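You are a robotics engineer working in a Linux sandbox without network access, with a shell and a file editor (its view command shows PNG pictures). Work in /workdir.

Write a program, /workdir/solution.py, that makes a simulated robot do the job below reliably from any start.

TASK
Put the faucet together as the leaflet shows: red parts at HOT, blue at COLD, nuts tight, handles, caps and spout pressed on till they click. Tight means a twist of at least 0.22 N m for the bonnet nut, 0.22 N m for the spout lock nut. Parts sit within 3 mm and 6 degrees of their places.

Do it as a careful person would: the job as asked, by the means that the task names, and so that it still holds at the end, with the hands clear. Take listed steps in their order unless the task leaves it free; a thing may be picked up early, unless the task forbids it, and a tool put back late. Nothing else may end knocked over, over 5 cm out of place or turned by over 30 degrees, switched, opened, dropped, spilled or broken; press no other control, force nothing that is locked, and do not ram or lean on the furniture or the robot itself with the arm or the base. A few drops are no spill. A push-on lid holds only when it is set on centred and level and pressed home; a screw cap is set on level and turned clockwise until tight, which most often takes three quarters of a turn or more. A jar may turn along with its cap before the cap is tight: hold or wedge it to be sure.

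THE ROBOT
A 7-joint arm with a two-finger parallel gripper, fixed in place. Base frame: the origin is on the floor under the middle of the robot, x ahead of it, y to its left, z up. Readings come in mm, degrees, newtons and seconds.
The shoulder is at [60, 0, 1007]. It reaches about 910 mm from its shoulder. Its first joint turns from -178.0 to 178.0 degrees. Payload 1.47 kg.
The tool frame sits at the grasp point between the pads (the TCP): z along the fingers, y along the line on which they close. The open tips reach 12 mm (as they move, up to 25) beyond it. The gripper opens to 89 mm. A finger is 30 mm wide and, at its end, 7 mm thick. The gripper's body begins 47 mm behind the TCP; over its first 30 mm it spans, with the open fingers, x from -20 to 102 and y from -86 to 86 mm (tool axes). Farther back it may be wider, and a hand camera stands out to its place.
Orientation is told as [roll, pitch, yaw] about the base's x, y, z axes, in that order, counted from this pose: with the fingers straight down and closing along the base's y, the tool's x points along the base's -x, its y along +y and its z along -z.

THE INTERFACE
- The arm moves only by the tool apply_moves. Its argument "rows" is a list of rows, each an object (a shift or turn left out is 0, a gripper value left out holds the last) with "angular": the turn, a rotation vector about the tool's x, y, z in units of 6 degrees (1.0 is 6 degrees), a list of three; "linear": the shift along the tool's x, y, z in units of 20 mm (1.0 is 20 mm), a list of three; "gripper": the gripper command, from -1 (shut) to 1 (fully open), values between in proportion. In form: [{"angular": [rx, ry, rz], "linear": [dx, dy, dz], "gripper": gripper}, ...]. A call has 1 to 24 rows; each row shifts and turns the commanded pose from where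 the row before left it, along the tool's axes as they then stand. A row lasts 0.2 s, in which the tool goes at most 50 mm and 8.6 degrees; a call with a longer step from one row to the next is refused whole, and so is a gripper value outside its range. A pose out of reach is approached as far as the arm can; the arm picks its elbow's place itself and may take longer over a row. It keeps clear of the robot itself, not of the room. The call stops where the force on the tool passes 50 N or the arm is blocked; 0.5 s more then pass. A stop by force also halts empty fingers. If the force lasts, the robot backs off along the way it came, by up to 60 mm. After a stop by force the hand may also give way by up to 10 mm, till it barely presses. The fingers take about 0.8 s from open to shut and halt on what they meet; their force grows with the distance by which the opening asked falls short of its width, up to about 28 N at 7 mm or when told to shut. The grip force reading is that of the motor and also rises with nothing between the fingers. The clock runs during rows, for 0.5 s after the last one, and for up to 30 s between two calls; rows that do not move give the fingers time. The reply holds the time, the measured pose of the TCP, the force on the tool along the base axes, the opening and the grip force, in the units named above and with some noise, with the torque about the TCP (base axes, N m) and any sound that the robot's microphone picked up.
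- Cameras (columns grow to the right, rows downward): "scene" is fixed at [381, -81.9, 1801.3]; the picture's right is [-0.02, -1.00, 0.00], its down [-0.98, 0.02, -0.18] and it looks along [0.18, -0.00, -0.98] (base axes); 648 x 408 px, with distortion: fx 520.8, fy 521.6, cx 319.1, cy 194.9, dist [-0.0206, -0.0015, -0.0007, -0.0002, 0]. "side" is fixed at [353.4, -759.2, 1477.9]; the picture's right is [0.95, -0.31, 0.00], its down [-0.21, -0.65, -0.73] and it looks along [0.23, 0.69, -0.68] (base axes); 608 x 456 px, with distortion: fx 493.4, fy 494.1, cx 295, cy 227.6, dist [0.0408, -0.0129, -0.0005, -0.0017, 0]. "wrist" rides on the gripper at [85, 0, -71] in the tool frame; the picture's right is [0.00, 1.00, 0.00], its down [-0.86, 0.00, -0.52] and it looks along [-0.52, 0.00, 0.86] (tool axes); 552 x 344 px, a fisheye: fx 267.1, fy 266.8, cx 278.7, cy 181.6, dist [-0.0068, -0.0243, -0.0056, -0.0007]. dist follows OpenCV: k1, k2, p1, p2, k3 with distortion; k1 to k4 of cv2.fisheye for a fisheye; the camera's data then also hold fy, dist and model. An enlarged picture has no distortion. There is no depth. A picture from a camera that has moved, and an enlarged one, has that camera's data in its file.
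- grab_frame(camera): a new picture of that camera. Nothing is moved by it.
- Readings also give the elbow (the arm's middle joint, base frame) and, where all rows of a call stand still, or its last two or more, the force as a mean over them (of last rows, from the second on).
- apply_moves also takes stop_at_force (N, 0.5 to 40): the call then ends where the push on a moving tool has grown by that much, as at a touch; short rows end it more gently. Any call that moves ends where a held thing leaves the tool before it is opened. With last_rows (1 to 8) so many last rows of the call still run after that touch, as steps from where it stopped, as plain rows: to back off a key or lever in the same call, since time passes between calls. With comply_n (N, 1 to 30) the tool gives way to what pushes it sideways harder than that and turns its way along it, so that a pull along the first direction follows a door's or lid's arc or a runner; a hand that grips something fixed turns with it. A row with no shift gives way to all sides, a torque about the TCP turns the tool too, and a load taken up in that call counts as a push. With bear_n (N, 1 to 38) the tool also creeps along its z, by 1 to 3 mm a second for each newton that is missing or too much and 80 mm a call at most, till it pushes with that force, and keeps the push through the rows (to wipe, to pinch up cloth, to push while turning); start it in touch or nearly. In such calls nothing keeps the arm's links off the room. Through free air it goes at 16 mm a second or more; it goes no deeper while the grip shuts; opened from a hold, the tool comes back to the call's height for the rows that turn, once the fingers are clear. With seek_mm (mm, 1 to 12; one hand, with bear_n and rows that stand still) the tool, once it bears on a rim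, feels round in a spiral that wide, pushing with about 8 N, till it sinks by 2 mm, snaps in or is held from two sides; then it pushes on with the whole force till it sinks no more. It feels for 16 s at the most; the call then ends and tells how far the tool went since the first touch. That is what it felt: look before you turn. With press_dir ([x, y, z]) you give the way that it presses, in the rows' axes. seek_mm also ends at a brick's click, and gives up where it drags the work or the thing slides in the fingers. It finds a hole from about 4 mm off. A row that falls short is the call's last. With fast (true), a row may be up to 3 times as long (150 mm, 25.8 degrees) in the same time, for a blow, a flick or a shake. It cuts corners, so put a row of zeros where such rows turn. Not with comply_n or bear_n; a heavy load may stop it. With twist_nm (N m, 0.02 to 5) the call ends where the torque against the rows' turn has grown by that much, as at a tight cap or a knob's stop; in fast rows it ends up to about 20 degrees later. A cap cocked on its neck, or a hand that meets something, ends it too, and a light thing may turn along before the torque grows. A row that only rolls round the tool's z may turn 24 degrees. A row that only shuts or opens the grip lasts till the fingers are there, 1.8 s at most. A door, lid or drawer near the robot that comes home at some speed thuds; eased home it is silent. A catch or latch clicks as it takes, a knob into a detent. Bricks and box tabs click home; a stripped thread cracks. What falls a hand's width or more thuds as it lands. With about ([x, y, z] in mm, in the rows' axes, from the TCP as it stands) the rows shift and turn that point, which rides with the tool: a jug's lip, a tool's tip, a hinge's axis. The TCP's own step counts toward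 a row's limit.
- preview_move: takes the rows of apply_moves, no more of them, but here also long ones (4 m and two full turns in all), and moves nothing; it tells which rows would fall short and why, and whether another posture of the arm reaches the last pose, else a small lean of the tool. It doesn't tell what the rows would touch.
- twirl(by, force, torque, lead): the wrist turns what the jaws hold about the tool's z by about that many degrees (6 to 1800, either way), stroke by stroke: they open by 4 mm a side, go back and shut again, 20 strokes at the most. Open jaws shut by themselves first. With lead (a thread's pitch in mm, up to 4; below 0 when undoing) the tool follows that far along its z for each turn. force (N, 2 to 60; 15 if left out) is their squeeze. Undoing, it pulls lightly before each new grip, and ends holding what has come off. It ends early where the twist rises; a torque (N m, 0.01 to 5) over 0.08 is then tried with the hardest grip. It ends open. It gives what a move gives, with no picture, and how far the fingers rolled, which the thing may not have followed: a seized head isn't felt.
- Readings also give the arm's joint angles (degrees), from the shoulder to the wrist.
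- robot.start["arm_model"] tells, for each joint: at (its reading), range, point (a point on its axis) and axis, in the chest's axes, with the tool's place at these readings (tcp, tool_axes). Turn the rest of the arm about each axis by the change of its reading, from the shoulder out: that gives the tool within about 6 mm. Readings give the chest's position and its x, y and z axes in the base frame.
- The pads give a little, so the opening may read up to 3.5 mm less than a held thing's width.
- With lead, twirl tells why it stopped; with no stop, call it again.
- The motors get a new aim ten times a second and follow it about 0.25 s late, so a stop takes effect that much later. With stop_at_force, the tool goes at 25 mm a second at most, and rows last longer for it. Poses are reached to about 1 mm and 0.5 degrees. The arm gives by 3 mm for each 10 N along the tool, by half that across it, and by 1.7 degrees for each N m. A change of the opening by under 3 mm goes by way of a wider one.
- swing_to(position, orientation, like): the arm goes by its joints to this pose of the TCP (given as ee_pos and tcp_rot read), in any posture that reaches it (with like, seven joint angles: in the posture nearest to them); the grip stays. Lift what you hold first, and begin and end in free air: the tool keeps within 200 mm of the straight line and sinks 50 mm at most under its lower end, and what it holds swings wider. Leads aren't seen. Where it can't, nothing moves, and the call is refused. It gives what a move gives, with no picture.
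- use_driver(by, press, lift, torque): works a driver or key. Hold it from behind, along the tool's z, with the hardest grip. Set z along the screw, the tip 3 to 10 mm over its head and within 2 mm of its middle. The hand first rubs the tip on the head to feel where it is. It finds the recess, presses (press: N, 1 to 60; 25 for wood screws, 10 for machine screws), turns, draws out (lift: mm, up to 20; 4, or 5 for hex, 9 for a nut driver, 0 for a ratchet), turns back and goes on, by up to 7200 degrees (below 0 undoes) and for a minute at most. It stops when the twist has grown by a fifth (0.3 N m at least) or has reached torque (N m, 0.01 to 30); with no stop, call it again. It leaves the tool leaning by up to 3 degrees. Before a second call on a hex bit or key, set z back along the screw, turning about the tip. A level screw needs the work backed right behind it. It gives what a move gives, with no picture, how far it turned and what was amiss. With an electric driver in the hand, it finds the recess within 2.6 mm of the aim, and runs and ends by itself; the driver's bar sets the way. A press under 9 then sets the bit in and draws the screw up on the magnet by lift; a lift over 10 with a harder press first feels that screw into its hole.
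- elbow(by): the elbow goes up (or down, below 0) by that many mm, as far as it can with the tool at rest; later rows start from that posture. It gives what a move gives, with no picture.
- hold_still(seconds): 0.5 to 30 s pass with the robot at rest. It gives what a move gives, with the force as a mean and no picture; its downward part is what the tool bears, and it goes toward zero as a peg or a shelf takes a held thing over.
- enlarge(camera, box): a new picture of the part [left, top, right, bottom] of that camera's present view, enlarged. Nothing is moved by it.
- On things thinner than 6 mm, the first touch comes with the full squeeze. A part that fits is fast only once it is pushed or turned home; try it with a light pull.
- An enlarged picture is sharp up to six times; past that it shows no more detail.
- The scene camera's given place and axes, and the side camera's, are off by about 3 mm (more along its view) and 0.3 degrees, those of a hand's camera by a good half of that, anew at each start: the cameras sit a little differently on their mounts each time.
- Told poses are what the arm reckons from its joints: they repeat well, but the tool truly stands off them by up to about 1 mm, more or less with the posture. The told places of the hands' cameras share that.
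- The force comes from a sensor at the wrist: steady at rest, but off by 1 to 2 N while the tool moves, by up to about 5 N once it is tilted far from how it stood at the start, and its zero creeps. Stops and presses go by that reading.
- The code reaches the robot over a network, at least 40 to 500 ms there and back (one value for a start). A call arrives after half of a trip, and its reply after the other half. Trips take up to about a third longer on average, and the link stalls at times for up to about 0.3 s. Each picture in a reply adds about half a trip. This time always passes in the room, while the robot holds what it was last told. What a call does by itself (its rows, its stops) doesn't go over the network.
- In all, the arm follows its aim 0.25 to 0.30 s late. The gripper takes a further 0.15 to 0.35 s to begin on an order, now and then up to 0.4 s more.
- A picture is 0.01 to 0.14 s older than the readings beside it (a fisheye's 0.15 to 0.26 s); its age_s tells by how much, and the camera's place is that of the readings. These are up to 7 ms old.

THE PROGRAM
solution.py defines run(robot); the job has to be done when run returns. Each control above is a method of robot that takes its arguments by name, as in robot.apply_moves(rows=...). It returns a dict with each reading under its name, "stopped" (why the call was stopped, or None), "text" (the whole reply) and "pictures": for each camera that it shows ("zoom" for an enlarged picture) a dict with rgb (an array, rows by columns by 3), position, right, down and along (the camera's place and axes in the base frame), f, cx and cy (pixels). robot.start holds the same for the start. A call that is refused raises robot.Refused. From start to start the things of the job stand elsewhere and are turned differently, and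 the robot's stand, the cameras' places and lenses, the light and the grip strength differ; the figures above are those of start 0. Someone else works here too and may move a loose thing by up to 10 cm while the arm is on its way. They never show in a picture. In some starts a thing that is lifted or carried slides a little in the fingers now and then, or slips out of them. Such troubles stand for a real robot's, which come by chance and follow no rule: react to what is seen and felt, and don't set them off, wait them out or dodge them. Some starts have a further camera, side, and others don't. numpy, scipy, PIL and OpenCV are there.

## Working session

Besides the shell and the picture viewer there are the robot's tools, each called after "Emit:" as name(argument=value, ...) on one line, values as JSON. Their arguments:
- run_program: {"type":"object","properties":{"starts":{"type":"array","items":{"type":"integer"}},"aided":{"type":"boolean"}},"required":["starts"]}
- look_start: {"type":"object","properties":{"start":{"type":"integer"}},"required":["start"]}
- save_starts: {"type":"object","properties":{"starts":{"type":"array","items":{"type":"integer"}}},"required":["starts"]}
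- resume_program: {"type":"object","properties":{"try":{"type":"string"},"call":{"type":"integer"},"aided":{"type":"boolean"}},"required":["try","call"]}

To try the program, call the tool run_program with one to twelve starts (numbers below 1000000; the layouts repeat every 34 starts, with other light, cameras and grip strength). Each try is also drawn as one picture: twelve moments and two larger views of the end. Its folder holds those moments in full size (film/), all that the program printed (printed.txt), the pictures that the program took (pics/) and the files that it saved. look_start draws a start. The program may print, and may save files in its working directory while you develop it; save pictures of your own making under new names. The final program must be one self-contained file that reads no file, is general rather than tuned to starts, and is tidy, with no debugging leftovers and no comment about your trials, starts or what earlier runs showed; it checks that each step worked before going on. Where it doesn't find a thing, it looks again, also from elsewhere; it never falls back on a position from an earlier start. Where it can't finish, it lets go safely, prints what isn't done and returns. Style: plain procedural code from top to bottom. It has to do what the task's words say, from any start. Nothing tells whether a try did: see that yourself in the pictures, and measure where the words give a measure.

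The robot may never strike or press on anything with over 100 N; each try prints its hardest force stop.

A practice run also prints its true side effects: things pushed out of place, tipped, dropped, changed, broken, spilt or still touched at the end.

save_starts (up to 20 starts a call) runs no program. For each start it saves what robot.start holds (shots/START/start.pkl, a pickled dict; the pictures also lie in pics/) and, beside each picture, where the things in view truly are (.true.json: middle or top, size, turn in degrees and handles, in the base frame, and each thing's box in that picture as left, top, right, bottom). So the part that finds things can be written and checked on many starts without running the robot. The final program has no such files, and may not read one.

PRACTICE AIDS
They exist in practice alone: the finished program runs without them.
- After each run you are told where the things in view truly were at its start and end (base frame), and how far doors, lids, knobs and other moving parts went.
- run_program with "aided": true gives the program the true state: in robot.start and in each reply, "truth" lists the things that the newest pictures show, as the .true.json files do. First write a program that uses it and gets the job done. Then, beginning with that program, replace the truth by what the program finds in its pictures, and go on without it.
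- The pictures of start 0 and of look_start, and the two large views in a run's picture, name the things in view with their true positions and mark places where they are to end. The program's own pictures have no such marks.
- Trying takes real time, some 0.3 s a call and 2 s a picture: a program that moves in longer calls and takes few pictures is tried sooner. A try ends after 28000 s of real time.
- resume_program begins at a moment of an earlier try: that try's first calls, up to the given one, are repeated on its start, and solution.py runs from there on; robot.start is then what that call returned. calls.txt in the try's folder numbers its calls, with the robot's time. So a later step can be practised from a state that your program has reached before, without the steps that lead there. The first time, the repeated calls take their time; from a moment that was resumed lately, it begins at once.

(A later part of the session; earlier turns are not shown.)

```bash
cd /workdir; cp -r src /tmp/src_bak_070; wc -l src/*.py; cat src/a_base.py src/b_space.py
```

```text
  167 src/a_base.py
  201 src/b_space.py
  285 src/c_see.py
  198 src/d_parts.py
  322 src/da_find.py
   35 src/db_steps.py
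  223 src/e_grasp.py
  516 src/f_handle.py
   41 src/g_run.py
 1988 total
"""Puts the widespread faucet together as its leaflet shows.

Lengths are in mm and angles in degrees. Once the deck is found, places are told in its
frame: the origin is on the floor under the middle post, x points to the leaflet, y to the
HOT side and z up. A pose of the hand is [x, y, z, heading, lean]: the TCP, the direction
in which the hand's camera stands out, and how far the fingers point that way.
"""
from collections import Counter
from itertools import product
from types import SimpleNamespace

import cv2
import numpy as np
from scipy.ndimage import maximum_filter1d, uniform_filter1d
from scipy.optimize import least_squares
from scipy.sparse import csr_matrix
from scipy.sparse.csgraph import dijkstra
from scipy.spatial import cKDTree
from scipy.spatial.transform import Rotation

TABLE = 740.0
DECK = 798.0
HOT, MIDDLE, COLD, ROD_HOLE = (0.0, 101.6), (0.0, 0.0), (0.0, -101.6), (38.0, 0.0)
FINGERS_DOWN = np.diag([-1.0, 1.0, -1.0])
UP = np.array([0.0, 0.0, 1.0])
WIDE_OPEN = 88.8

# What is known at the moment: the robot's readings, the deck's place and the parts.
S = SimpleNamespace()


class Trouble(Exception):
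    """A step did not work."""


# ---------------------------------------------------------------- frames and robot calls

def about(axis, angle):
    return Rotation.from_euler(axis, angle, degrees=True).as_matrix()


def unit(vector):
    return vector / (np.linalg.norm(vector, axis=-1, keepdims=True) + 1e-12)


def wrap(angle, period=360):
    return (angle + period / 2) % period - period / 2


def bearing(vector):
    return np.degrees(np.arctan2(vector[1], vector[0]))


def hand_axes(heading, lean):
    return about("z", heading + 180) @ FINGERS_DOWN @ about("y", lean) @ S.skew


def outward(place):
    """The direction from the shoulder to a place."""
    return bearing(place[:2] - S.shoulder[:2])


def make_pose(tcp, heading, lean):
    return np.r_[tcp, outward(tcp) + wrap(heading - outward(tcp)), lean]


def shifted(pose, shift):
    return pose + np.r_[shift, 0, 0]


def listen(reply):
    """Keeps track of whether the last thing heard was a part clicking home or popping loose."""
    home, loose = max(reply["text"].rfind("snap"), reply["text"].rfind("click")), reply["text"].rfind("pop")
    if home != loose:
        S.clicked = home > loose
    return reply


def note(reply):
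    S.reply = listen(reply)
    S.opening = reply["opening"]
    S.shoulder = S.frame.T @ (np.add(reply["chest position"], [60, 0, 0]) - S.origin)
    S.tcp = S.frame.T @ (reply["ee_pos"] - S.origin)
    S.axes = S.frame.T @ about("xyz", reply["tcp_rot"]) @ FINGERS_DOWN
    S.force = S.frame.T @ reply["ft_force"]
    square = S.axes @ S.skew.T
    S.pose = make_pose(S.tcp, bearing(square[:, 1]) + 90, np.degrees(np.arcsin(square[2, 0])))
    return reply


def set_skew(across=(0, 1, 0)):
    """From now on, poses keep this direction of the tool level, and not the one along which the fingers close."""
    S.skew = Rotation.from_rotvec(np.arcsin(np.cross(across, [0, np.sign(across[1]), 0]))).as_matrix()
    note(S.reply)


def move_frame(place, turn):
    """Puts the frame's origin at a place of the present frame and turns it."""
    S.origin = S.origin + S.frame @ [place[0], place[1], 0]
    S.frame = S.frame @ about("z", turn)
    note(S.reply)


def send(rows, **options):
    """Runs rows; True if they all ran."""
    for first in range(0, len(rows), 24):
        reply = note(S.robot.apply_moves(rows=rows[first:first + 24], **options))
        if reply["stopped"] or "out of reach" in reply["text"]:
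            return False
    return True


def grip_value(opening):
    return float(np.clip(2 * opening / WIDE_OPEN - 1, -1, 1))


def set_grip(opening):
    send([{"gripper": grip_value(opening)}])


def nudge(shift, **options):
    """Shifts the hand by a few mm, however it is turned."""
    return send([{"linear": (S.axes.T @ shift / 20).tolist()}, {}, {}], **options)


def steps_between(start, end, pace):
    count = max(np.linalg.norm(end[:3] - start[:3]) / pace, np.linalg.norm(end[3:] - start[3:]) / 6.5)
    return np.linspace(start, end, int(count) + 2)[1:]


def rows_through(poses, widest_turn):
    rows, tcp, axes = [], S.tcp, S.axes
    for pose in poses:
        turn = Rotation.from_matrix(axes.T @ hand_axes(*pose[3:])).as_rotvec(degrees=True)
        turn *= min(1, widest_turn / (np.linalg.norm(turn) + 1e-9))
        rows.append({"linear": (axes.T @ (pose[:3] - tcp) / 20).tolist(), "angular": (turn / 6).tolist()})
        tcp, axes = pose[:3], axes @ Rotation.from_rotvec(turn, degrees=True).as_matrix()
    return rows


def follow(poses, pace=35.0, rest=1, opening=None, **options):
    """Moves the hand through these poses, `pace` mm a row; True if nothing stopped it."""
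    steps = np.vstack([steps_between(a, b, pace) for a, b in zip([S.pose, *poses], poses)])
    rows = rows_through(steps, 8.5) + [{} for _ in range(rest)]
    if opening is not None:
        rows[0]["gripper"] = grip_value(opening)
    return send(rows, **options)


def can_follow(poses):
    """Whether the arm gets through these poses from the posture that it is in."""
    some = [poses[k] for k in np.unique(np.linspace(0, len(poses) - 1, 24).round().astype(int))]
    return "fall short" not in listen(S.robot.preview_move(rows=rows_through(some, 180)))["text"]


def swing(pose):
    """Goes to a pose in free air by the joints, with the elbow upright; False if there is no way."""
    tcp = S.origin + S.frame @ pose[:3]
    turn = Rotation.from_matrix(S.frame @ hand_axes(*pose[3:]) @ FINGERS_DOWN).as_euler("xyz", degrees=True)
    posture = [bearing(tcp - [60, 0, 0]), 0, 0, 100, 0, 70, outward(pose) - pose[3]]
    try:
        note(S.robot.swing_to(position=tcp.tolist(), orientation=turn.tolist(), like=[float(a) for a in posture]))
    except S.robot.Refused:
        return False
    return True


# ---------------------------------------------------------------- room to move

def block(x0, x1, y0, y1, top, bottom=TABLE):
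    return [(x0 + x1) / 2, (y0 + y1) / 2, (x1 - x0) / 2, (y1 - y0) / 2, 0, bottom, top, 0]


def column(place, radius, top, bottom=TABLE):
    return [place[0], place[1], 0, 0, radius, bottom, top, 0]


def solids_of(part):
    """A part as balls, or as columns and balls if it is upright."""
    drums, balls = ([], balls_of(part)) if part.axes[2, 2] < 0.98 else (KINDS[part.kind].drums, limbs_of(part))
    return [column(part.foot, radius, part.foot[2] + top, part.foot[2] + bottom) for radius, bottom, top in drums] + \
        [[x, y, 0, 0, 0, z, z, radius] for x, y, z, radius in balls]


def solids(without=(), over=0.0):
    """All that stands on the table and is higher than `over`."""
    found = [block(-45, 56, -160, 160, 750.5), block(-38, 54, -142, 142, 786), block(-42, 54, -142, 142, DECK, 784),
             column(HOT, 14, 822), column(COLD, 14, 822), column(MIDDLE, 14, 822), column(MIDDLE, 8.5, 858)]
    found += S.stands
    for part in S.loose + S.fitted:
        if not any(part is other for other in without):
            found += solids_of(part)
    found = np.array(found, np.float32)
    return found[found[:, 6] + found[:, 7] > over]


def sideways(x, y, things):
    """How far each place is from each solid's core, seen from above."""
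    dx = np.abs(x[:, None] - things[:, 0]) - things[:, 2]
    dy = np.abs(y[:, None] - things[:, 1]) - things[:, 3]
    return np.hypot(np.maximum(dx, 0), np.maximum(dy, 0)) + np.minimum(np.maximum(dx, dy), 0) - things[:, 4]


def distances(points, things):
    """How far each point is from the nearest of the solids and the leaflet."""
    x, y, z = np.asarray(points, np.float32).T
    nearest = np.maximum(np.maximum((87 - x) * 0.866 + (z - TABLE) * 0.5, np.abs(y) - 217), z - 1010)
    things = things[things[:, 6] > z.min() - 60]
    if len(things):
        side, above = sideways(x, y, things), np.maximum(z[:, None] - things[:, 6], things[:, 5] - z[:, None])
        apart = np.where((side > 0) & (above > 0), np.hypot(side, above), np.maximum(side, above)) - things[:, 7]
        nearest = np.minimum(nearest, apart.min(axis=1))
    return nearest


def tip_reach(opening):
    """How far the finger tips stand beyond the TCP."""
    return np.sqrt(55 ** 2 - (opening / 2 - 8) ** 2) - 29.5


def lattice(low, high, counts, radius):
    points = np.array(list(product(*[np.linspace(*span) for span in zip(low, high, counts)])))
    return np.c_[points, np.full(len(points), radius)]


def hand_balls(opening, trim=0.0):
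    """The hand as balls [x, y, z, radius] in the tool's frame; they are generous unless trimmed."""
    tip, inner = tip_reach(opening), opening / 2
    elbow = np.interp(opening, [0, 31, 58, 89], [51, 66, 76, 86]) - 6
    elbow_z = np.interp(opening, [0, 31, 58, 89], [-39, -46, -56, -68])
    finger = np.vstack([
        lattice([-16, inner, tip - 7], [16, inner + 7, tip], [7, 2, 2], 0),
        lattice([-16, inner, tip - 38], [16, inner + 13, tip - 7], [5, 2, 5], 0),
        np.linspace([0, inner + 10, tip - 46, 11], [0, elbow, elbow_z, 10], 6),
        np.linspace([0, elbow, elbow_z, 10], [0, 40, -100, 14], 5)])
    body = np.vstack([
        lattice([-14, -44, -54], [22, 44, -54], [4, 8, 1], 10),
        lattice([-14, -39, -105], [18, 39, -70], [2, 5, 3], 16),
        lattice([-49, -10, -114], [-40, 10, -88], [2, 3, 3], 11),
        np.linspace([0, 0, -130, 44], [0, 0, -280, 56], 6),
        np.linspace([35, 0, -125, 15], [85, 0, -92, 15], 5),
        [[92, 0, -80, 23]]])
    balls = np.vstack([finger, finger * [1, -1, 1, 1], body])
    return np.c_[balls[:, :3], np.maximum(balls[:, 3] - trim, 0)]


def room(pose, balls, things):
    """The least gap between the hand at a pose and the things about it."""
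    points = pose[:3] + balls[:, :3] @ hand_axes(*pose[3:]).T
    return (distances(points, things) - balls[:, 3]).min()


def reachable(pose, leeway=0):
    """Whether the arm gets to a pose without stretching fully or winding up its wrist."""
    along = hand_axes(*pose[3:])[:, 2]
    wrist = pose[:3] - 247 * along - S.shoulder
    ahead = wrist @ along
    span = np.hypot(ahead, np.linalg.norm(wrist - ahead * along) - 76)
    return span < 636 + leeway and np.hypot(*wrist[:2]) > 170 and abs(pose[3] - outward(pose)) < 160


def clear_height(pose, balls, things, gap):
    """How high the TCP must be for the hand to pass over all that is under it."""
    x, y, z = np.float32(balls[:, :3] @ hand_axes(*pose[3:]).T + [pose[0], pose[1], 0]).T
    radius = np.float32(balls[:, 3] + gap)
    over = (radius[:, None] + things[:, 7]) ** 2 - np.maximum(sideways(x, y, things), 0) ** 2
    heights = np.where(over > 0, things[:, 6] + np.sqrt(np.abs(over)), TABLE + radius[:, None]).max(axis=1)
    over = radius ** 2 - np.maximum(np.abs(y) - 217, 0) ** 2
    leaflet = np.minimum(TABLE + (x - 87) * 1.732 + np.sqrt(np.abs(over)), 1010) + np.sqrt(np.abs(over))
    return (np.maximum(heights, leaflet * (over > 0)) - z).max()


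def cheapest_track(start, goal, least_height):
    """The poses on the way between two that stays lowest, and away from the table's edges."""
    low, high = np.minimum(start, goal)[:2] - [130, 90], np.maximum(start, goal)[:2] + [50, 90]
    cells = np.vstack([start[:2], goal[:2], list(product(np.arange(low[0], high[0], 14), np.arange(low[1], high[1], 14)))])
    come, left = (np.linalg.norm(cells - pose[:2], axis=1)[:, None] for pose in (start, goal))
    poses = start + (goal - start) * come / (come + left + 1e-9)
    poses[:, :2] = cells
    poses[:, 2] = [least_height(pose) for pose in poses]
    near_edge, behind_deck = (cells[:, 0] < -205) | (np.abs(cells[:, 1]) > 285), cells[:, 0] > 40
    costs = 1 + ((poses[:, 2] - poses[:, 2].min()) / 14) ** 1.5 + 3 * near_edge + 30 * behind_deck
    costs += [1e4 * (not reachable(pose)) + 100 * (not reachable(shifted(pose, [6, 0, 30]))) for pose in poses]
    a, b = cKDTree(cells).query_pairs(21, output_type="ndarray").T
    lengths = np.linalg.norm(cells[a] - cells[b], axis=1) + 0.1
    links = csr_matrix((lengths * (costs[a] + costs[b]), (a, b)), (len(cells),) * 2)
    towards, track = dijkstra(links, directed=False, indices=1, return_predecessors=True)[1], [0]
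    while track[-1] != 1:
        track.append(towards[track[-1]])
    return [start, *uniform_filter1d(poses[track], 3, axis=0)[1:-1], goal]


def drawn_in(pose):
    return shifted(pose, about("z", outward(pose)) @ [-70, 0, 0])


def plan_route(start, goal, opening):
    """Poses that lead to a goal over all that is in the way, or None; a held part is carried low, with room to sag."""
    openings = np.linspace(S.opening, opening, int(abs(opening - S.opening) / 30) + 2)
    balls, things = np.vstack([hand_balls(width) for width in openings[bool(S.held):]]), solids()
    if S.held:
        balls = np.vstack([balls, balls_of(S.held)])
    else:
        things = np.vstack([things, np.float32(block(-900, 900, -900, 900, TABLE + 58))])
    for gap, manner in product((10, 5), ("lowest", "drawn in") if S.held else ("straight", "drawn in", "lowest")):
        raised = things + np.float32([0, 0, 0, 0, 0, 0, 12 * (S.held is not None and gap == 10), 0])

        def least_height(pose):
            return max(clear_height(pose, balls, raised, gap), 0 if S.held else pose[2])

        track = [start, drawn_in(start), drawn_in(goal), goal] if manner == "drawn in" else [start, goal]
        if manner == "lowest":
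            track = cheapest_track(start, goal, least_height)
        poses = np.vstack([start] + [steps_between(a, b, 22 if S.held else 36) for a, b in zip(track, track[1:])])
        between = [least_height((a + b) / 2) for a, b in zip(poses, poses[1:])]
        poses[:, 2] = maximum_filter1d([least_height(pose) for pose in poses], 3)
        poses[:, 2] = np.max([poses[:, 2], between + [0], [0] + between], axis=0)
        poses[0, 2], poses[-1, 2] = max(poses[0, 2], start[2]), max(poses[-1, 2], goal[2])
        plumb = np.vstack([steps_between(start, poses[0], 10), steps_between(goal, poses[-1], 10)])
        if all(reachable(pose, 5) for pose in poses[len(poses) // 8:]) and \
                all(room(pose, balls, solids()) > min(room(start, balls, solids()) - 2, 0) for pose in plumb):
            route = [start, *poses, goal]
            return [b for a, b in zip(route, route[1:]) if np.abs(b - a).max() > 0.5] or [goal]
    return None


def travel(goal, opening=None):
    """Takes the hand to a pose; if it is stopped, the way that it came is its way out."""
    start, route = S.pose, plan_route(S.pose, goal, S.opening if opening is None else opening)
    if route is None:
        raise Trouble("no free way for the hand")
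    if not follow(route, 22 if S.held else 37, 2, opening):
        passed = np.argmin([np.linalg.norm(pose - S.pose) for pose in route])
        S.way_out = [start, *route[:passed]][::-1][:4]
        raise Trouble("the arm was stopped on its way")


def home():
    """A pose high over the front of the table."""
    return make_pose(np.array([-180, 0, 1070.0]), outward(np.zeros(3)), 0)


def can_travel(goal, opening, *then):
    """Whether there is a way to a goal, and on through further poses, that the arm can follow."""
    route = plan_route(S.pose, goal, opening)
    return route is not None and can_follow([*route, *then])


def upright():
    _, _, upper_arm, _, forearm, wrist, _ = S.reply["joint angles"]
    return abs(upper_arm) < 60 and abs(forearm) < 100 and wrist > 10


def right_posture():
    """Brings the arm back into its upright posture if its elbow has wandered or its wrist has flipped."""
    if upright():
        return
    for _ in range(2):
        as_it_is = S.pose[3] - outward(S.pose), S.pose[4]
        for x, (turn, lean) in product((-180, -100), ((0, 0), (0, 55), as_it_is, (60, 30), (-60, 30))):
            place = np.array([x, np.clip(S.pose[1], -120, 120), 1060])
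            pose = make_pose(place, outward(place) + turn, lean)
            if can_travel(pose, S.opening):
                travel(pose)
                if swing(home()) or (swing(pose) and swing(home())):
                    return
        note(S.robot.elbow(by=300))
    raise Trouble("the arm could not be brought upright")
```

```bash
cd /workdir; cat src/f_handle.py
```

```text
# ---------------------------------------------------------------- taking and setting down

def held_part():
    """The held part where it is now."""
    return moved(S.held, S.tcp, S.axes)


def picture_of(*parts, margin=12):
    return zoom(np.vstack([around(ball[:3], margin + ball[3]) for part in parts for ball in balls_of(part)]))


def search_near(part, view, outline, span):
    """The part shifted on its level to where its outline matches a picture best."""
    shifts = level_grid(*[np.arange(-span, span + 0.1, 1.0)] * 2, 0).reshape(-1, 3)
    scores = match(view, edge_field(view, part.foot, 0.8), outline, shifts) - np.linalg.norm(shifts, axis=1) / 200
    shift = shifts[scores.argmax()]
    return moved(part, shift, np.eye(3)), placed(outline, shift, np.eye(3))


def look_closely(part):
    """Measures anew where a loose part is."""
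    screens, top = solids([part], over=part.ground + 5), top_of(part)
    if in_sight(S.tcp + S.axes @ S.lens.eye, circle(top, 6, count=8)[:, :3], screens).mean() < 0.7:
        look_at(top, 200, screens=screens)
    view = picture_of(part, margin=16)
    on_peg = part.kind == "spout" and at_home(part)
    outline = np.vstack(stand_outlines(part, view.eye)) if on_peg else outline_of(part, view.eye)
    outline = outline[in_sight(view.eye, outline[:, :3], screens) & past_fingers(view.eye, outline[:, :3])]
    part.sure = False
    if len(outline) < 15:
        raise Trouble(f"the {part.kind} is hidden")
    seen, outline = search_near(part, view, outline, 5)
    seen, share = refine(seen, [(view, outline)], reaches=(1.5, 0.8), pivot=middle_of(seen))
    if share < (0.4 if part.fallen else 0.55):
        raise Trouble(f"the {part.kind} is not where it was")
    part.foot, part.axes, part.sure = seen.foot, seen.axes, True


def check_hold():
    if abs(S.opening - S.width) > 4:
        raise Trouble(f"the {S.held.kind} is not in the fingers")


def take(part, grasp):
    """Closes the fingers on a loose part."""
    travel(shifted(grasp.pose, grasp.lane), grasp.opening)
    look_closely(part)
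    pose = grasp_pose(part, grasp)
    hover = shifted(pose, grasp.lane)
    if np.linalg.norm(hover[:3] - S.tcp) > 12:
        travel(hover, grasp.opening)
    S.way_out, part.sure = [hover], False
    if not (follow([hover, shifted(pose, 4 * unit(grasp.lane))], 5, 0, stop_at_force=5)
            and follow([pose], 3, 0, stop_at_force=5)) and np.linalg.norm(pose[:3] - S.tcp) > 2:
        raise Trouble(f"something is in the way of the {part.kind}")
    if np.linalg.norm(pose[:3] - S.tcp) > 0.6:
        nudge(0.8 * (pose[:3] - S.tcp))
    pose, S.no_load = S.pose, S.force
    set_grip(0)
    S.held, S.next_lean = in_hand(part, pose), grasp.next_lean
    if grasp.askew:
        S.width = max(S.opening, 6)
    else:
        S.width, S.held.foot[1] = grasp.width, np.median(S.off_centre)
    S.loose = [other for other in S.loose if other is not part]
    check_hold()


def ease(height, force):
    """Moves the held part's foot up or down to a height in short steps that give way to a sideways push."""
    for _ in range(22):
        push, left = S.force - S.no_load, height - held_part().foot[2]
        binds = np.hypot(*push[:2]) > 2
        if abs(left) < 1.5 or (abs(push[2]) > force and not binds) or S.clicked:
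            break
        nudge(np.r_[np.clip(0.22 * push[:2], -1.5, 1.5), 0 if binds and abs(push[2]) > 5 else np.clip(left, -3, 3)])
        check_hold()


def lift(lane):
    """Lifts the part just taken as far along its lane as its neighbours ask for."""
    balls, things = np.vstack([hand_balls(S.width), balls_of(S.held)]), solids()
    poses = [shifted(S.pose, share * lane) for share in np.linspace(0.2, 1, 9)]
    S.clicked = False
    if S.held.kind == "spout" and not S.held.fallen:
        ease(held_part().foot[2] + 20, 14)
    pose = next((pose for pose in poses if pose[2] > clear_height(pose, balls, things, 8)), poses[-1])
    if not follow([pose], 5, 0, stop_at_force=12):
        check_hold()
        stuck, S.held = S.held, None
        raise Trouble(f"the {stuck.kind} could not be lifted")
    S.way_out = []


def let_go(rise):
    """Opens the fingers and takes them up and away; gives the part that they held."""
    part = held_part()
    away = -S.axes[:, 2] if part.fallen and part.kind not in LOOKS else UP
    slack = 8 + rise * np.hypot(S.skew[0, 1], S.skew[2, 1]) * 1.5
    set_grip(max(S.width, S.opening, 2 * KINDS[part.kind].radius * part.fallen) + slack)
    part.ground = underside(part)
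    S.loose.append(part)
    S.held, S.way_out = None, []
    follow([shifted(S.pose, rise * away)], 12)
    set_skew()
    return part


def slips_of(part, pads, rolled):
    """The ways in which a held part may have turned about the pads, each with how far; a bend may have rolled as well."""
    rolls, axis = range(-5, 6) if part.kind == "rod" or part.fallen else [0], S.axes[:, 0]
    if rolled:
        rolls, axis = np.arange(-22, 22.1, 1.1), unit(np.cross(part.axes[:, 1], pads - part.foot - part.axes @ BEND_CENTRE))
    for tilt, roll in product(np.arange(-32, 32.1, min(110 / np.linalg.norm(part.foot - pads), 4)), rolls):
        yield nudged(nudged(part, 0, roll * axis, pads), 0, tilt * S.axes[:, 1], pads), abs(tilt) + abs(roll)


def measure_hold(view):
    """Measures how the held part sits in the fingers, in which it may have slid or tilted."""
    part, pads = held_part(), S.tcp + (tip_reach(S.width) - (KINDS[S.held.kind].rise or 16)) * S.axes[:, 2]
    by_bend, field = part.kind == "spout" and not part.fallen, edge_field(view, pads, 0.6)

    def showing(guess):
        outline = socket_outline(guess, view.eye) if by_bend else outline_of(guess, view.eye)
        return outline[past_fingers(view.eye, outline[:, :3]) & in_picture(view, project(view, outline[:, :3]))]

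    def scores(guess, shifts):
        outline = showing(guess)
        return match(view, field, outline, shifts) * min(len(outline) / 30, 1) if len(outline) else np.zeros(len(shifts))

    def fitted(guess):
        spread = (1.5, 1.5, 0.6, 3, 2, 3) if part.fallen else (1.5, 1.5, 0.6, 0.5, 2, 0)
        seen, share = refine(guess, [(view, showing(guess))], spread, (2.2, 1), S.axes, pads)
        return seen, share, (share + scores(seen, np.zeros((1, 3)))[0]) / 2 - abs(seen.foot[2] - part.foot[2]) / 200

    seen, share, score = fitted(part)
    if share < 0.8 or part.kind not in LOOKS:
        slides, guesses = product((-2, 0, 2), range(-10, 11 if by_bend else 21, 2)), []
        shifts = np.array([S.axes @ [x, 0, 0] - slide * UP for x, slide in slides])
        for guess, turned in slips_of(part, pads, by_bend and share < 0.85):
            found = scores(guess, shifts) - (np.linalg.norm(shifts, axis=1) + turned) / 200
            guesses.append((found.max(), moved(guess, shifts[found.argmax()], np.eye(3))))
        guesses.sort(key=lambda guess: -guess[0])
        other = max((fitted(guess) for _, guess in guesses[:4]), key=lambda found: found[2])
        if other[2] > score + 0.06:
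            seen, share, score = other
    if by_bend and (share < 0.6 or abs(seen.axes[:, 1] @ S.axes[:, 1]) < 0.9):
        S.next_lean = S.pose[4]
        raise Trouble("the spout has shifted in the fingers")
    if share > 0.45:
        S.held = moved(seen, -S.axes.T @ S.tcp, S.axes.T)
        S.off_centre.append(S.held.foot[1])
    if by_bend:
        set_skew(S.held.axes[:, 1])
    if part.kind in LOOKS and (share <= 0.45 or seen.axes[2, 2] < 0.978):
        raise Trouble(f"the {part.kind} has shifted in the fingers")


def measure_mate(step, view):
    """Where the thing is that the held part goes on."""
    if step.mate:
        mate = make_part(step.mate, [*step.place, DECK])
        outline = outline_of(mate, view.eye)
        screens = np.float32(solids_of(held_part()))
        outline = outline[in_sight(view.eye, outline[:, :3], screens) & past_fingers(view.eye, outline[:, :3])]
        if len(outline) > 15:
            seen, share = refine(mate, [(view, outline)], (2, 2, 0, 0, 0, 0), (2.5, 1.5, 0.8))
            if share > 0.5 and np.linalg.norm(seen.foot - mate.foot) < 7 * share - 2:
                return seen.foot[:2]
    return np.array(step.place)


def settle(pose):
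    """Comes down the last bit to a pose in small steps, which take out the miss that is left."""
    follow([np.r_[pose[:2], S.pose[2], pose[3:]], shifted(pose, 3 * UP)], 5, 0, stop_at_force=5)
    for height in (1.5, 0.7, 0):
        miss = pose[:2] - S.tcp[:2]
        if np.hypot(*miss) < 0.3:
            break
        follow([np.r_[S.tcp[:2] + 0.8 * miss, pose[2] + height, pose[3:]]], rest=0)


def lower(height, force, pace, beyond):
    """Lowers the held part's foot to beyond a height, or until it meets that force; gives how high over it it ends."""
    follow([shifted(S.pose, (height - beyond - held_part().foot[2]) * UP)], pace, 0, stop_at_force=force)
    check_hold()
    return held_part().foot[2] - height


def feel_for_seat():
    note(S.robot.apply_moves(rows=[{}] * 4, bear_n=9, seek_mm=4, press_dir=(-S.axes[2]).tolist()))
    follow([shifted(S.pose, 3 * UP)])


def press_home(step):
    """Lowers the held part onto its seat, and presses it till it clicks if it should; True if it is home."""
    S.clicked, beyond = False, 14 if step.clicks else 7
    gap = lower(step.seat, 4, 3, beyond)
    if gap > np.clip(step.entry - step.seat - 8, 8, 30):
        return False
    if step.kind == "rod" and gap < 12:
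        return True
    for effort in (lambda: lower(step.seat, 11, 1, beyond), lambda: ease(step.seat - beyond + 1, 12), feel_for_seat,
                   lambda: lower(step.seat, 16, 1, beyond)):
        if gap > 1 - beyond and not (S.clicked if step.clicks else gap < 2):
            effort()
            gap = lower(step.seat, 3, 1, beyond)
    return S.clicked if step.clicks else -5 < gap < 2.5


def lookout(step, over):
    """A pose beside the one over a step's seat, from which the camera sees both the held part and its mate."""
    balls = np.vstack([hand_balls(S.width), balls_of(S.held)])
    back = KINDS[step.kind].radius + 6 if step.kind in LOOKS else 0
    aside = (45 if S.held.fallen else 16) if step.kind == "rod" else 0
    pose = shifted(over, about("z", over[3]) @ [-back, aside, 0])
    return pose if reachable(pose) and room(pose, balls, solids()) > 6 else over


def can_bring(step):
    """Whether the arm gets the held part onto a step's seat from the posture that it is in."""
    seat, rise = seat_of(step)
    heading = seat_heading(S.held, S.width, seat, rise, S.pose[3] - outward(S.pose))
    if heading is None:
        return False
    over = holding_pose(S.held, seat + rise * UP, heading)
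    return can_travel(lookout(step, over), S.opening, over, shifted(over, -rise * UP))


def put_on(step):
    """Carries the held part to its seat and puts it on; where it does not go in, tries a little to each side."""
    seat, rise = seat_of(step)
    heading = seat_heading(S.held, S.width, seat, rise, S.pose[3] - outward(S.pose))
    if heading is None:
        raise Trouble(f"no room to put the {step.kind} on")
    for aside in np.array([(0, 0), (0, 0), (-1, 0), (1, 0), (0, 1), (0, -1), (-2, 0), (2, 0)]):
        travel(lookout(step, holding_pose(S.held, seat + rise * UP, heading)))
        check_hold()
        S.way_out = []
        part, spec = held_part(), KINDS[step.kind]
        ends = part.foot + np.outer([0, spec.drums[-1][2]], part.axes[:, 2])
        view = zoom(np.vstack([around(end, spec.radius + (12 if step.kind in LOOKS else 36)) for end in ends]
                              + [around(np.r_[step.place, step.top], 18)]))
        measure_hold(view)
        aside = aside * [2.5, 1.3] - [1, 0] if step.kind == "spout" else aside * 1.3
        place = measure_mate(step, view) + about("z", heading)[:2, :2] @ aside
        S.way_out = [holding_pose(S.held, np.r_[place, step.seat + rise], heading)]
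        follow([np.r_[S.pose[:2], S.way_out[0][2:]], *S.way_out], 12, 0)
        settle(holding_pose(S.held, np.r_[place, step.entry + 1.5], heading))
        if press_home(step):
            return
        follow(S.way_out, 5, stop_at_force=12)
    if step.kind == "spout" and not S.held.fallen:
        S.next_lean = S.pose[4]
    raise Trouble(f"the {step.kind} did not go on")


def tighten(step, nut):
    """Screws a nut that rests on its thread down until it is tight."""
    nut = make_part(step.kind, [*nut.foot[:2], step.tight + 3])
    way = SimpleNamespace(turn=outward(nut.foot), lean=0, side=0, width=KINDS[step.kind].width, low=KINDS[step.kind].low)
    while not reachable(grasp_pose(nut, way), 5):
        way.lean += 0.5
    pose = grasp_pose(nut, way)
    travel(shifted(pose, about("z", pose[3]) @ [-8, 0, 36]), way.width + 14)
    follow([shifted(pose, 20 * UP), pose], 5, 0, stop_at_force=8)
    stopped = None
    for _ in range(6):
        if stopped is None and np.linalg.norm(pose[:3] - S.tcp) < 7:
            nudge((pose[2] - S.tcp[2]) * UP)
            stopped = note(S.robot.twirl(by=900, force=30, torque=0.33, lead=1.5))["stopped"]
    tight = "rose to the torque" in str(stopped) and S.opening > way.width + 10
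    set_grip(way.width + 18)
    nudge(about("z", pose[3]) @ [-8, 0, 36], stop_at_force=12)
    if not tight:
        raise Trouble(f"the {step.kind} did not get tight")


def hold_down(step):
    """Keeps a part that popped loose pressed home with the finger tips until it stays; True if it does."""
    over = make_pose(np.r_[step.place, step.end + KINDS[step.kind].length + 12] - tip_reach(0) * S.axes[:, 2], *S.pose[3:])
    S.way_out = [shifted(over, 30 * UP)]
    travel(S.way_out[0], 0)
    for _ in range(20):
        follow([over], 6, stop_at_force=8)
        note(S.robot.apply_moves(rows=[{}] * 12, bear_n=11, press_dir=(-S.axes[2]).tolist()))
        pressed_home = S.clicked
        if pressed_home:
            note(S.robot.hold_still(seconds=30))
        follow(S.way_out, 8, 3)
        if S.clicked or not pressed_home:
            break
    set_grip(WIDE_OPEN / 2)
    S.way_out = []
    return S.clicked


def seen_on_mate(step, heights, turns=(0,)):
    """The step's part, if it is seen from where the hand is to sit on its mate at one of these heights and turns."""
    options = [make_part(step.kind, [*step.place, z], turn, step.colour) for z, turn in product(heights, turns)]
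    view, screens = picture_of(options[0], options[len(turns) // 2], options[-1]), solids(S.loose, over=min(heights) + 33)
    screens = screens[np.hypot(*(screens[:, :2] - step.place).T) > 1] if step.kind == "spout" else screens
    field = edge_field(view, options[0].foot, 0.8)
    part = max(options, key=lambda option: fit_score(option, view, field))
    outline = outline_of(part, view.eye)
    outline = outline[past_fingers(view.eye, outline[:, :3]) & in_sight(view.eye, outline[:, :3], screens)]
    if len(outline) < 15:
        return None
    spread = (0.6, 0.6, 3, 0, 0, 5 if KINDS[step.kind].period else 0)
    if step.kind == "rod":
        (part, outline), spread = search_near(part, view, outline, 4), (3, 3, 3, 2, 2, 0)
    part, share = refine(part, [(view, outline)], spread, pivot=top_of(part))
    shaded = 0.6
    if step.kind == "spout":
        post = np.linspace(part.foot + 5 * UP, [*step.place, step.top], 9)
        shaded -= sample(shade_masks(view)["gold"], project(view, post)).mean()
    if step.kind in LOOKS:
        shade, radius, height = LOOKS[step.kind][0]
        probes = circle(part.foot + height * UP, radius, count=16)[:, :3]
        shaded = sample(shade_masks(view)[shade.replace("own", str(step.colour))], project(view, probes)).mean()
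    return part if share + 0.4 * shaded > 0.8 else None


def look_on_mate(step):
    """The step's part if it sits on its mate at any height, looked for from several sides."""
    turns = {"handle": range(-42, 43, 7), "spout": range(-64, 65, 4)}.get(step.kind, (0,))
    S.loose.append(make_part(step.kind, np.r_[step.place, step.end + 8]))
    try:
        for turn in (60, -60, 0):
            look_at(np.r_[step.place, step.end + KINDS[step.kind].drums[-1][2] * 0.8], 220, turn, 30)
            part = seen_on_mate(step, np.arange(step.end, step.entry + (3 if step.kind in LOOKS else -8), 2.0), turns)
            if part:
                return part
    finally:
        S.loose.pop()
    return None


def is_on_mate(step, part):
    return part.kind == step.kind and part.foot[2] > step.end - 6 and np.hypot(*(part.foot[:2] - step.place)) < 6


def is_home(step, part):
    period = KINDS[step.kind].period
    return part is not None and -6 < part.foot[2] - step.end < 3 and (not period or abs(wrap(facing(part), period)) < 6)


def free_spots(part):
    """Places on the table with much room about them, the handier ones first."""
    spots = level_grid(np.arange(-205, -95, 10.0), np.arange(-270, 271, 10.0), TABLE).reshape(-1, 3)
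    spec = KINDS[part.kind]
    free = sideways(*spots[:, :2].T, solids()).min(axis=1) - (spec.size if part.fallen else spec.radius)
    order = np.argsort(np.linalg.norm(spots - part.foot, axis=1) / 40 - np.minimum(free, 35) + abs(spots[:, 0] + 150) / 12)
    return spots[order[free[order] > -15]]


def set_down(away_from=None):
    """Sets the held part down on a free spot of the table: upright, or if it has fallen over in the lean chosen for it.

    A fallen rod or spout is laid, if that can be done, so that it can be taken from there for its seat.
    """
    lean = np.clip(upright_lean(S.held), -40, 62) if S.next_lean is None else S.next_lean
    balls, things = np.vstack([hand_balls(max(S.width, 2 * KINDS[S.held.kind].radius) + 8), balls_of(S.held)]), solids()
    liked, sides, passes = S.pose[3] - outward(S.pose), range(-120, 121, 30), (False,)
    if S.held.fallen and S.held.kind not in LOOKS:
        sides, passes = (90, -90, 110, -110, 125, -125), (True, False)
    elif S.held.fallen:
        sides, liked = (90, -90, 70, -70, 110, -110, 55, -55, 125, -125), -liked if abs(lean - S.pose[4]) < 3 else liked
    spots = free_spots(held_part())
    if away_from:
        spots = spots[np.linalg.norm(spots - middle_of(away_from), axis=1) > 115]
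    for choosy, place, side in product(passes, spots[:90], sorted(sides, key=lambda side: abs(side - liked))):
        part = moved(S.held, 0, hand_axes(outward(place) + side, lean))
        lowest = min(underside(part), -hand_depth(lean, S.width) * S.held.fallen)
        pose = make_pose(place - [*middle_of(part)[:2], lowest], outward(place) + side, lean)
        rest = KINDS[part.kind].rests[1 if part.axes[2, 1] > 0 else -1]
        lying = resting(part.kind, part.colour, place, *rest, facing(part))
        if lane_is_free(pose, 60 * UP, balls, things, 6) and (not choosy or any(grasps(lying, True))) \
                and can_travel(shifted(pose, 22 * UP), S.opening, pose):
            travel(shifted(pose, 22 * UP))
            check_hold()
            for force in (3, 5, 7):
                if S.tcp[2] > pose[2] + 2.5:
                    follow([shifted(pose, -(0.5 if S.held.fallen else 4) * UP)], 3, 0, stop_at_force=force)
            part = let_go(66)
            part.ground, part.sure = TABLE, False
            return part
    raise Trouble("no free spot on the table")


def look_anew(part):
    """Finds out how a part has come to rest that was just set down."""
    seen = identify(part, [(part.kind, part.colour)])
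    if seen is None:
        raise Trouble(f"the {part.kind} is not where it was set down")
    S.loose = [other for other in S.loose if other is not part] + [seen]
    return seen


def make_room(part):
    """Moves the nearest loose part that can be taken away from beside a part; False if there is none."""
    for other in sorted(S.loose, key=lambda other: np.linalg.norm(middle_of(other) - middle_of(part))):
        if other is not part and other.kind in LOOKS and np.linalg.norm(middle_of(other) - middle_of(part)) < 110:
            grasp = choose_grasp(other)
            if grasp:
                take(other, grasp)
                lift(grasp.lane)
                look_anew(set_down(away_from=part))
                return True
    return False


def fetch(step, chosen):
    """Takes a part for a step, or the chosen one; by way of a free spot if it has fallen over or cannot be held well."""
    for _ in range(8):
        right_posture()
        options = [part for part in S.loose if (part.kind, part.colour) == (step.kind, step.colour)]
        options = [chosen] if chosen else sorted(options, key=lambda part: np.linalg.norm(part.foot[:2] - step.place))
        if not options:
            raise Trouble(f"the {step.kind} was not found")
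        for aim, part in product((step, None), options):
            grasp = choose_grasp(part, aim)
            if grasp:
                take(part, grasp)
                lift(grasp.lane)
                if aim and (not part.fallen or can_bring(step)):
                    return
                S.next_lean = grasp.lean if aim else grasp.next_lean
                chosen = look_anew(set_down())
                break
        else:
            if not make_room(options[0]):
                break
    raise Trouble(f"there is no room to take the {step.kind}")


def slip_on(step):
    """Stands the spout that is held from the side loosely on its post, and gives it as it is seen there."""
    put_on(SimpleNamespace(**{**vars(step), "clicks": False}))
    let_go(70)
    S.loose.pop()
    spout = look_on_mate(step)
    if spout is None:
        raise Trouble("the spout is not seen on its post")
    S.loose.append(spout)
    return spout


def turn_home(step, spout):
    """Takes the spout that sits loosely on its post by its bend, lifts and turns it to the front, and presses it on."""
    grasp = choose_grasp(spout, step)
    if grasp is None:
        raise Trouble("there is no room to take the spout")
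    take(spout, grasp)
    S.clicked = False
    ease(step.seat + 14, 14)
    foot = held_part().foot
    if foot[2] > step.seat + 8:
        follow([holding_pose(S.held, foot, heading) for heading in np.linspace(wrap(S.pose[3]), 0, 16)], stop_at_force=15)
    if abs(wrap(S.pose[3])) > 2 or not press_home(step):
        let_go(45)
        raise Trouble("the spout did not click")


def install(step):
    """Does a step of the leaflet, going on from wherever its part is."""
    part = next((part for part in S.loose if is_on_mate(step, part)), None)
    seated = is_home(step, part) and (S.clicked or not step.clicks)
    if not (S.held or seated or (part and (step.tight or step.kind == "spout"))):
        fetch(step, part)
    if S.held and S.held.fallen and step.kind == "spout":
        part = slip_on(step)
    if S.held:
        put_on(step)
    elif step.kind == "spout" and not seated:
        turn_home(step, part)
    if S.held:
        part = let_go(45)
    if step.tight:
        tighten(step, part)
    if step.clicks and not (S.clicked or (step.kind != "spout" and hold_down(step))):
        raise Trouble(f"the {step.kind} does not stay clicked")
    if not (is_home(step, step.kind != "spout" and seen_on_mate(step, [step.end]) or look_on_mate(step))):
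        raise Trouble(f"the {step.kind} is not seen in its place")
    S.loose = [other for other in S.loose if other is not part]
    S.fitted.append(make_part(step.kind, np.r_[step.place, step.end], colour=step.colour))


def back_off():
    """Gets the hand into free air after a step went wrong, and empty unless it holds the rod or the spout."""
    note(S.robot.hold_still(seconds=1.0))
    if S.held and abs(S.opening - S.width) < 4:
        if S.way_out:
            follow(S.way_out, 5, stop_at_force=12)
        S.way_out = []
        if S.held.kind not in LOOKS and S.next_lean is None:
            return
        set_down()
    else:
        set_grip(max(S.opening, 20) + 6)
        follow(S.way_out or [np.r_[S.pose[:2], max(S.pose[2], TABLE + 100), S.pose[3:]]], 8, stop_at_force=15)
    S.held, S.way_out = None, []
    set_skew()
    right_posture()


def take_stock(step):
    """Finds the step's part on its mate if it has stayed there, or else all the loose parts anew."""
    if S.held:
        return
    S.loose = [part for part in S.loose if not is_on_mate(step, part)]
    part = look_on_mate(step) if (step.kind, step.colour) in missing() else None
    if part:
        S.loose.append(part)
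    else:
        survey()
```

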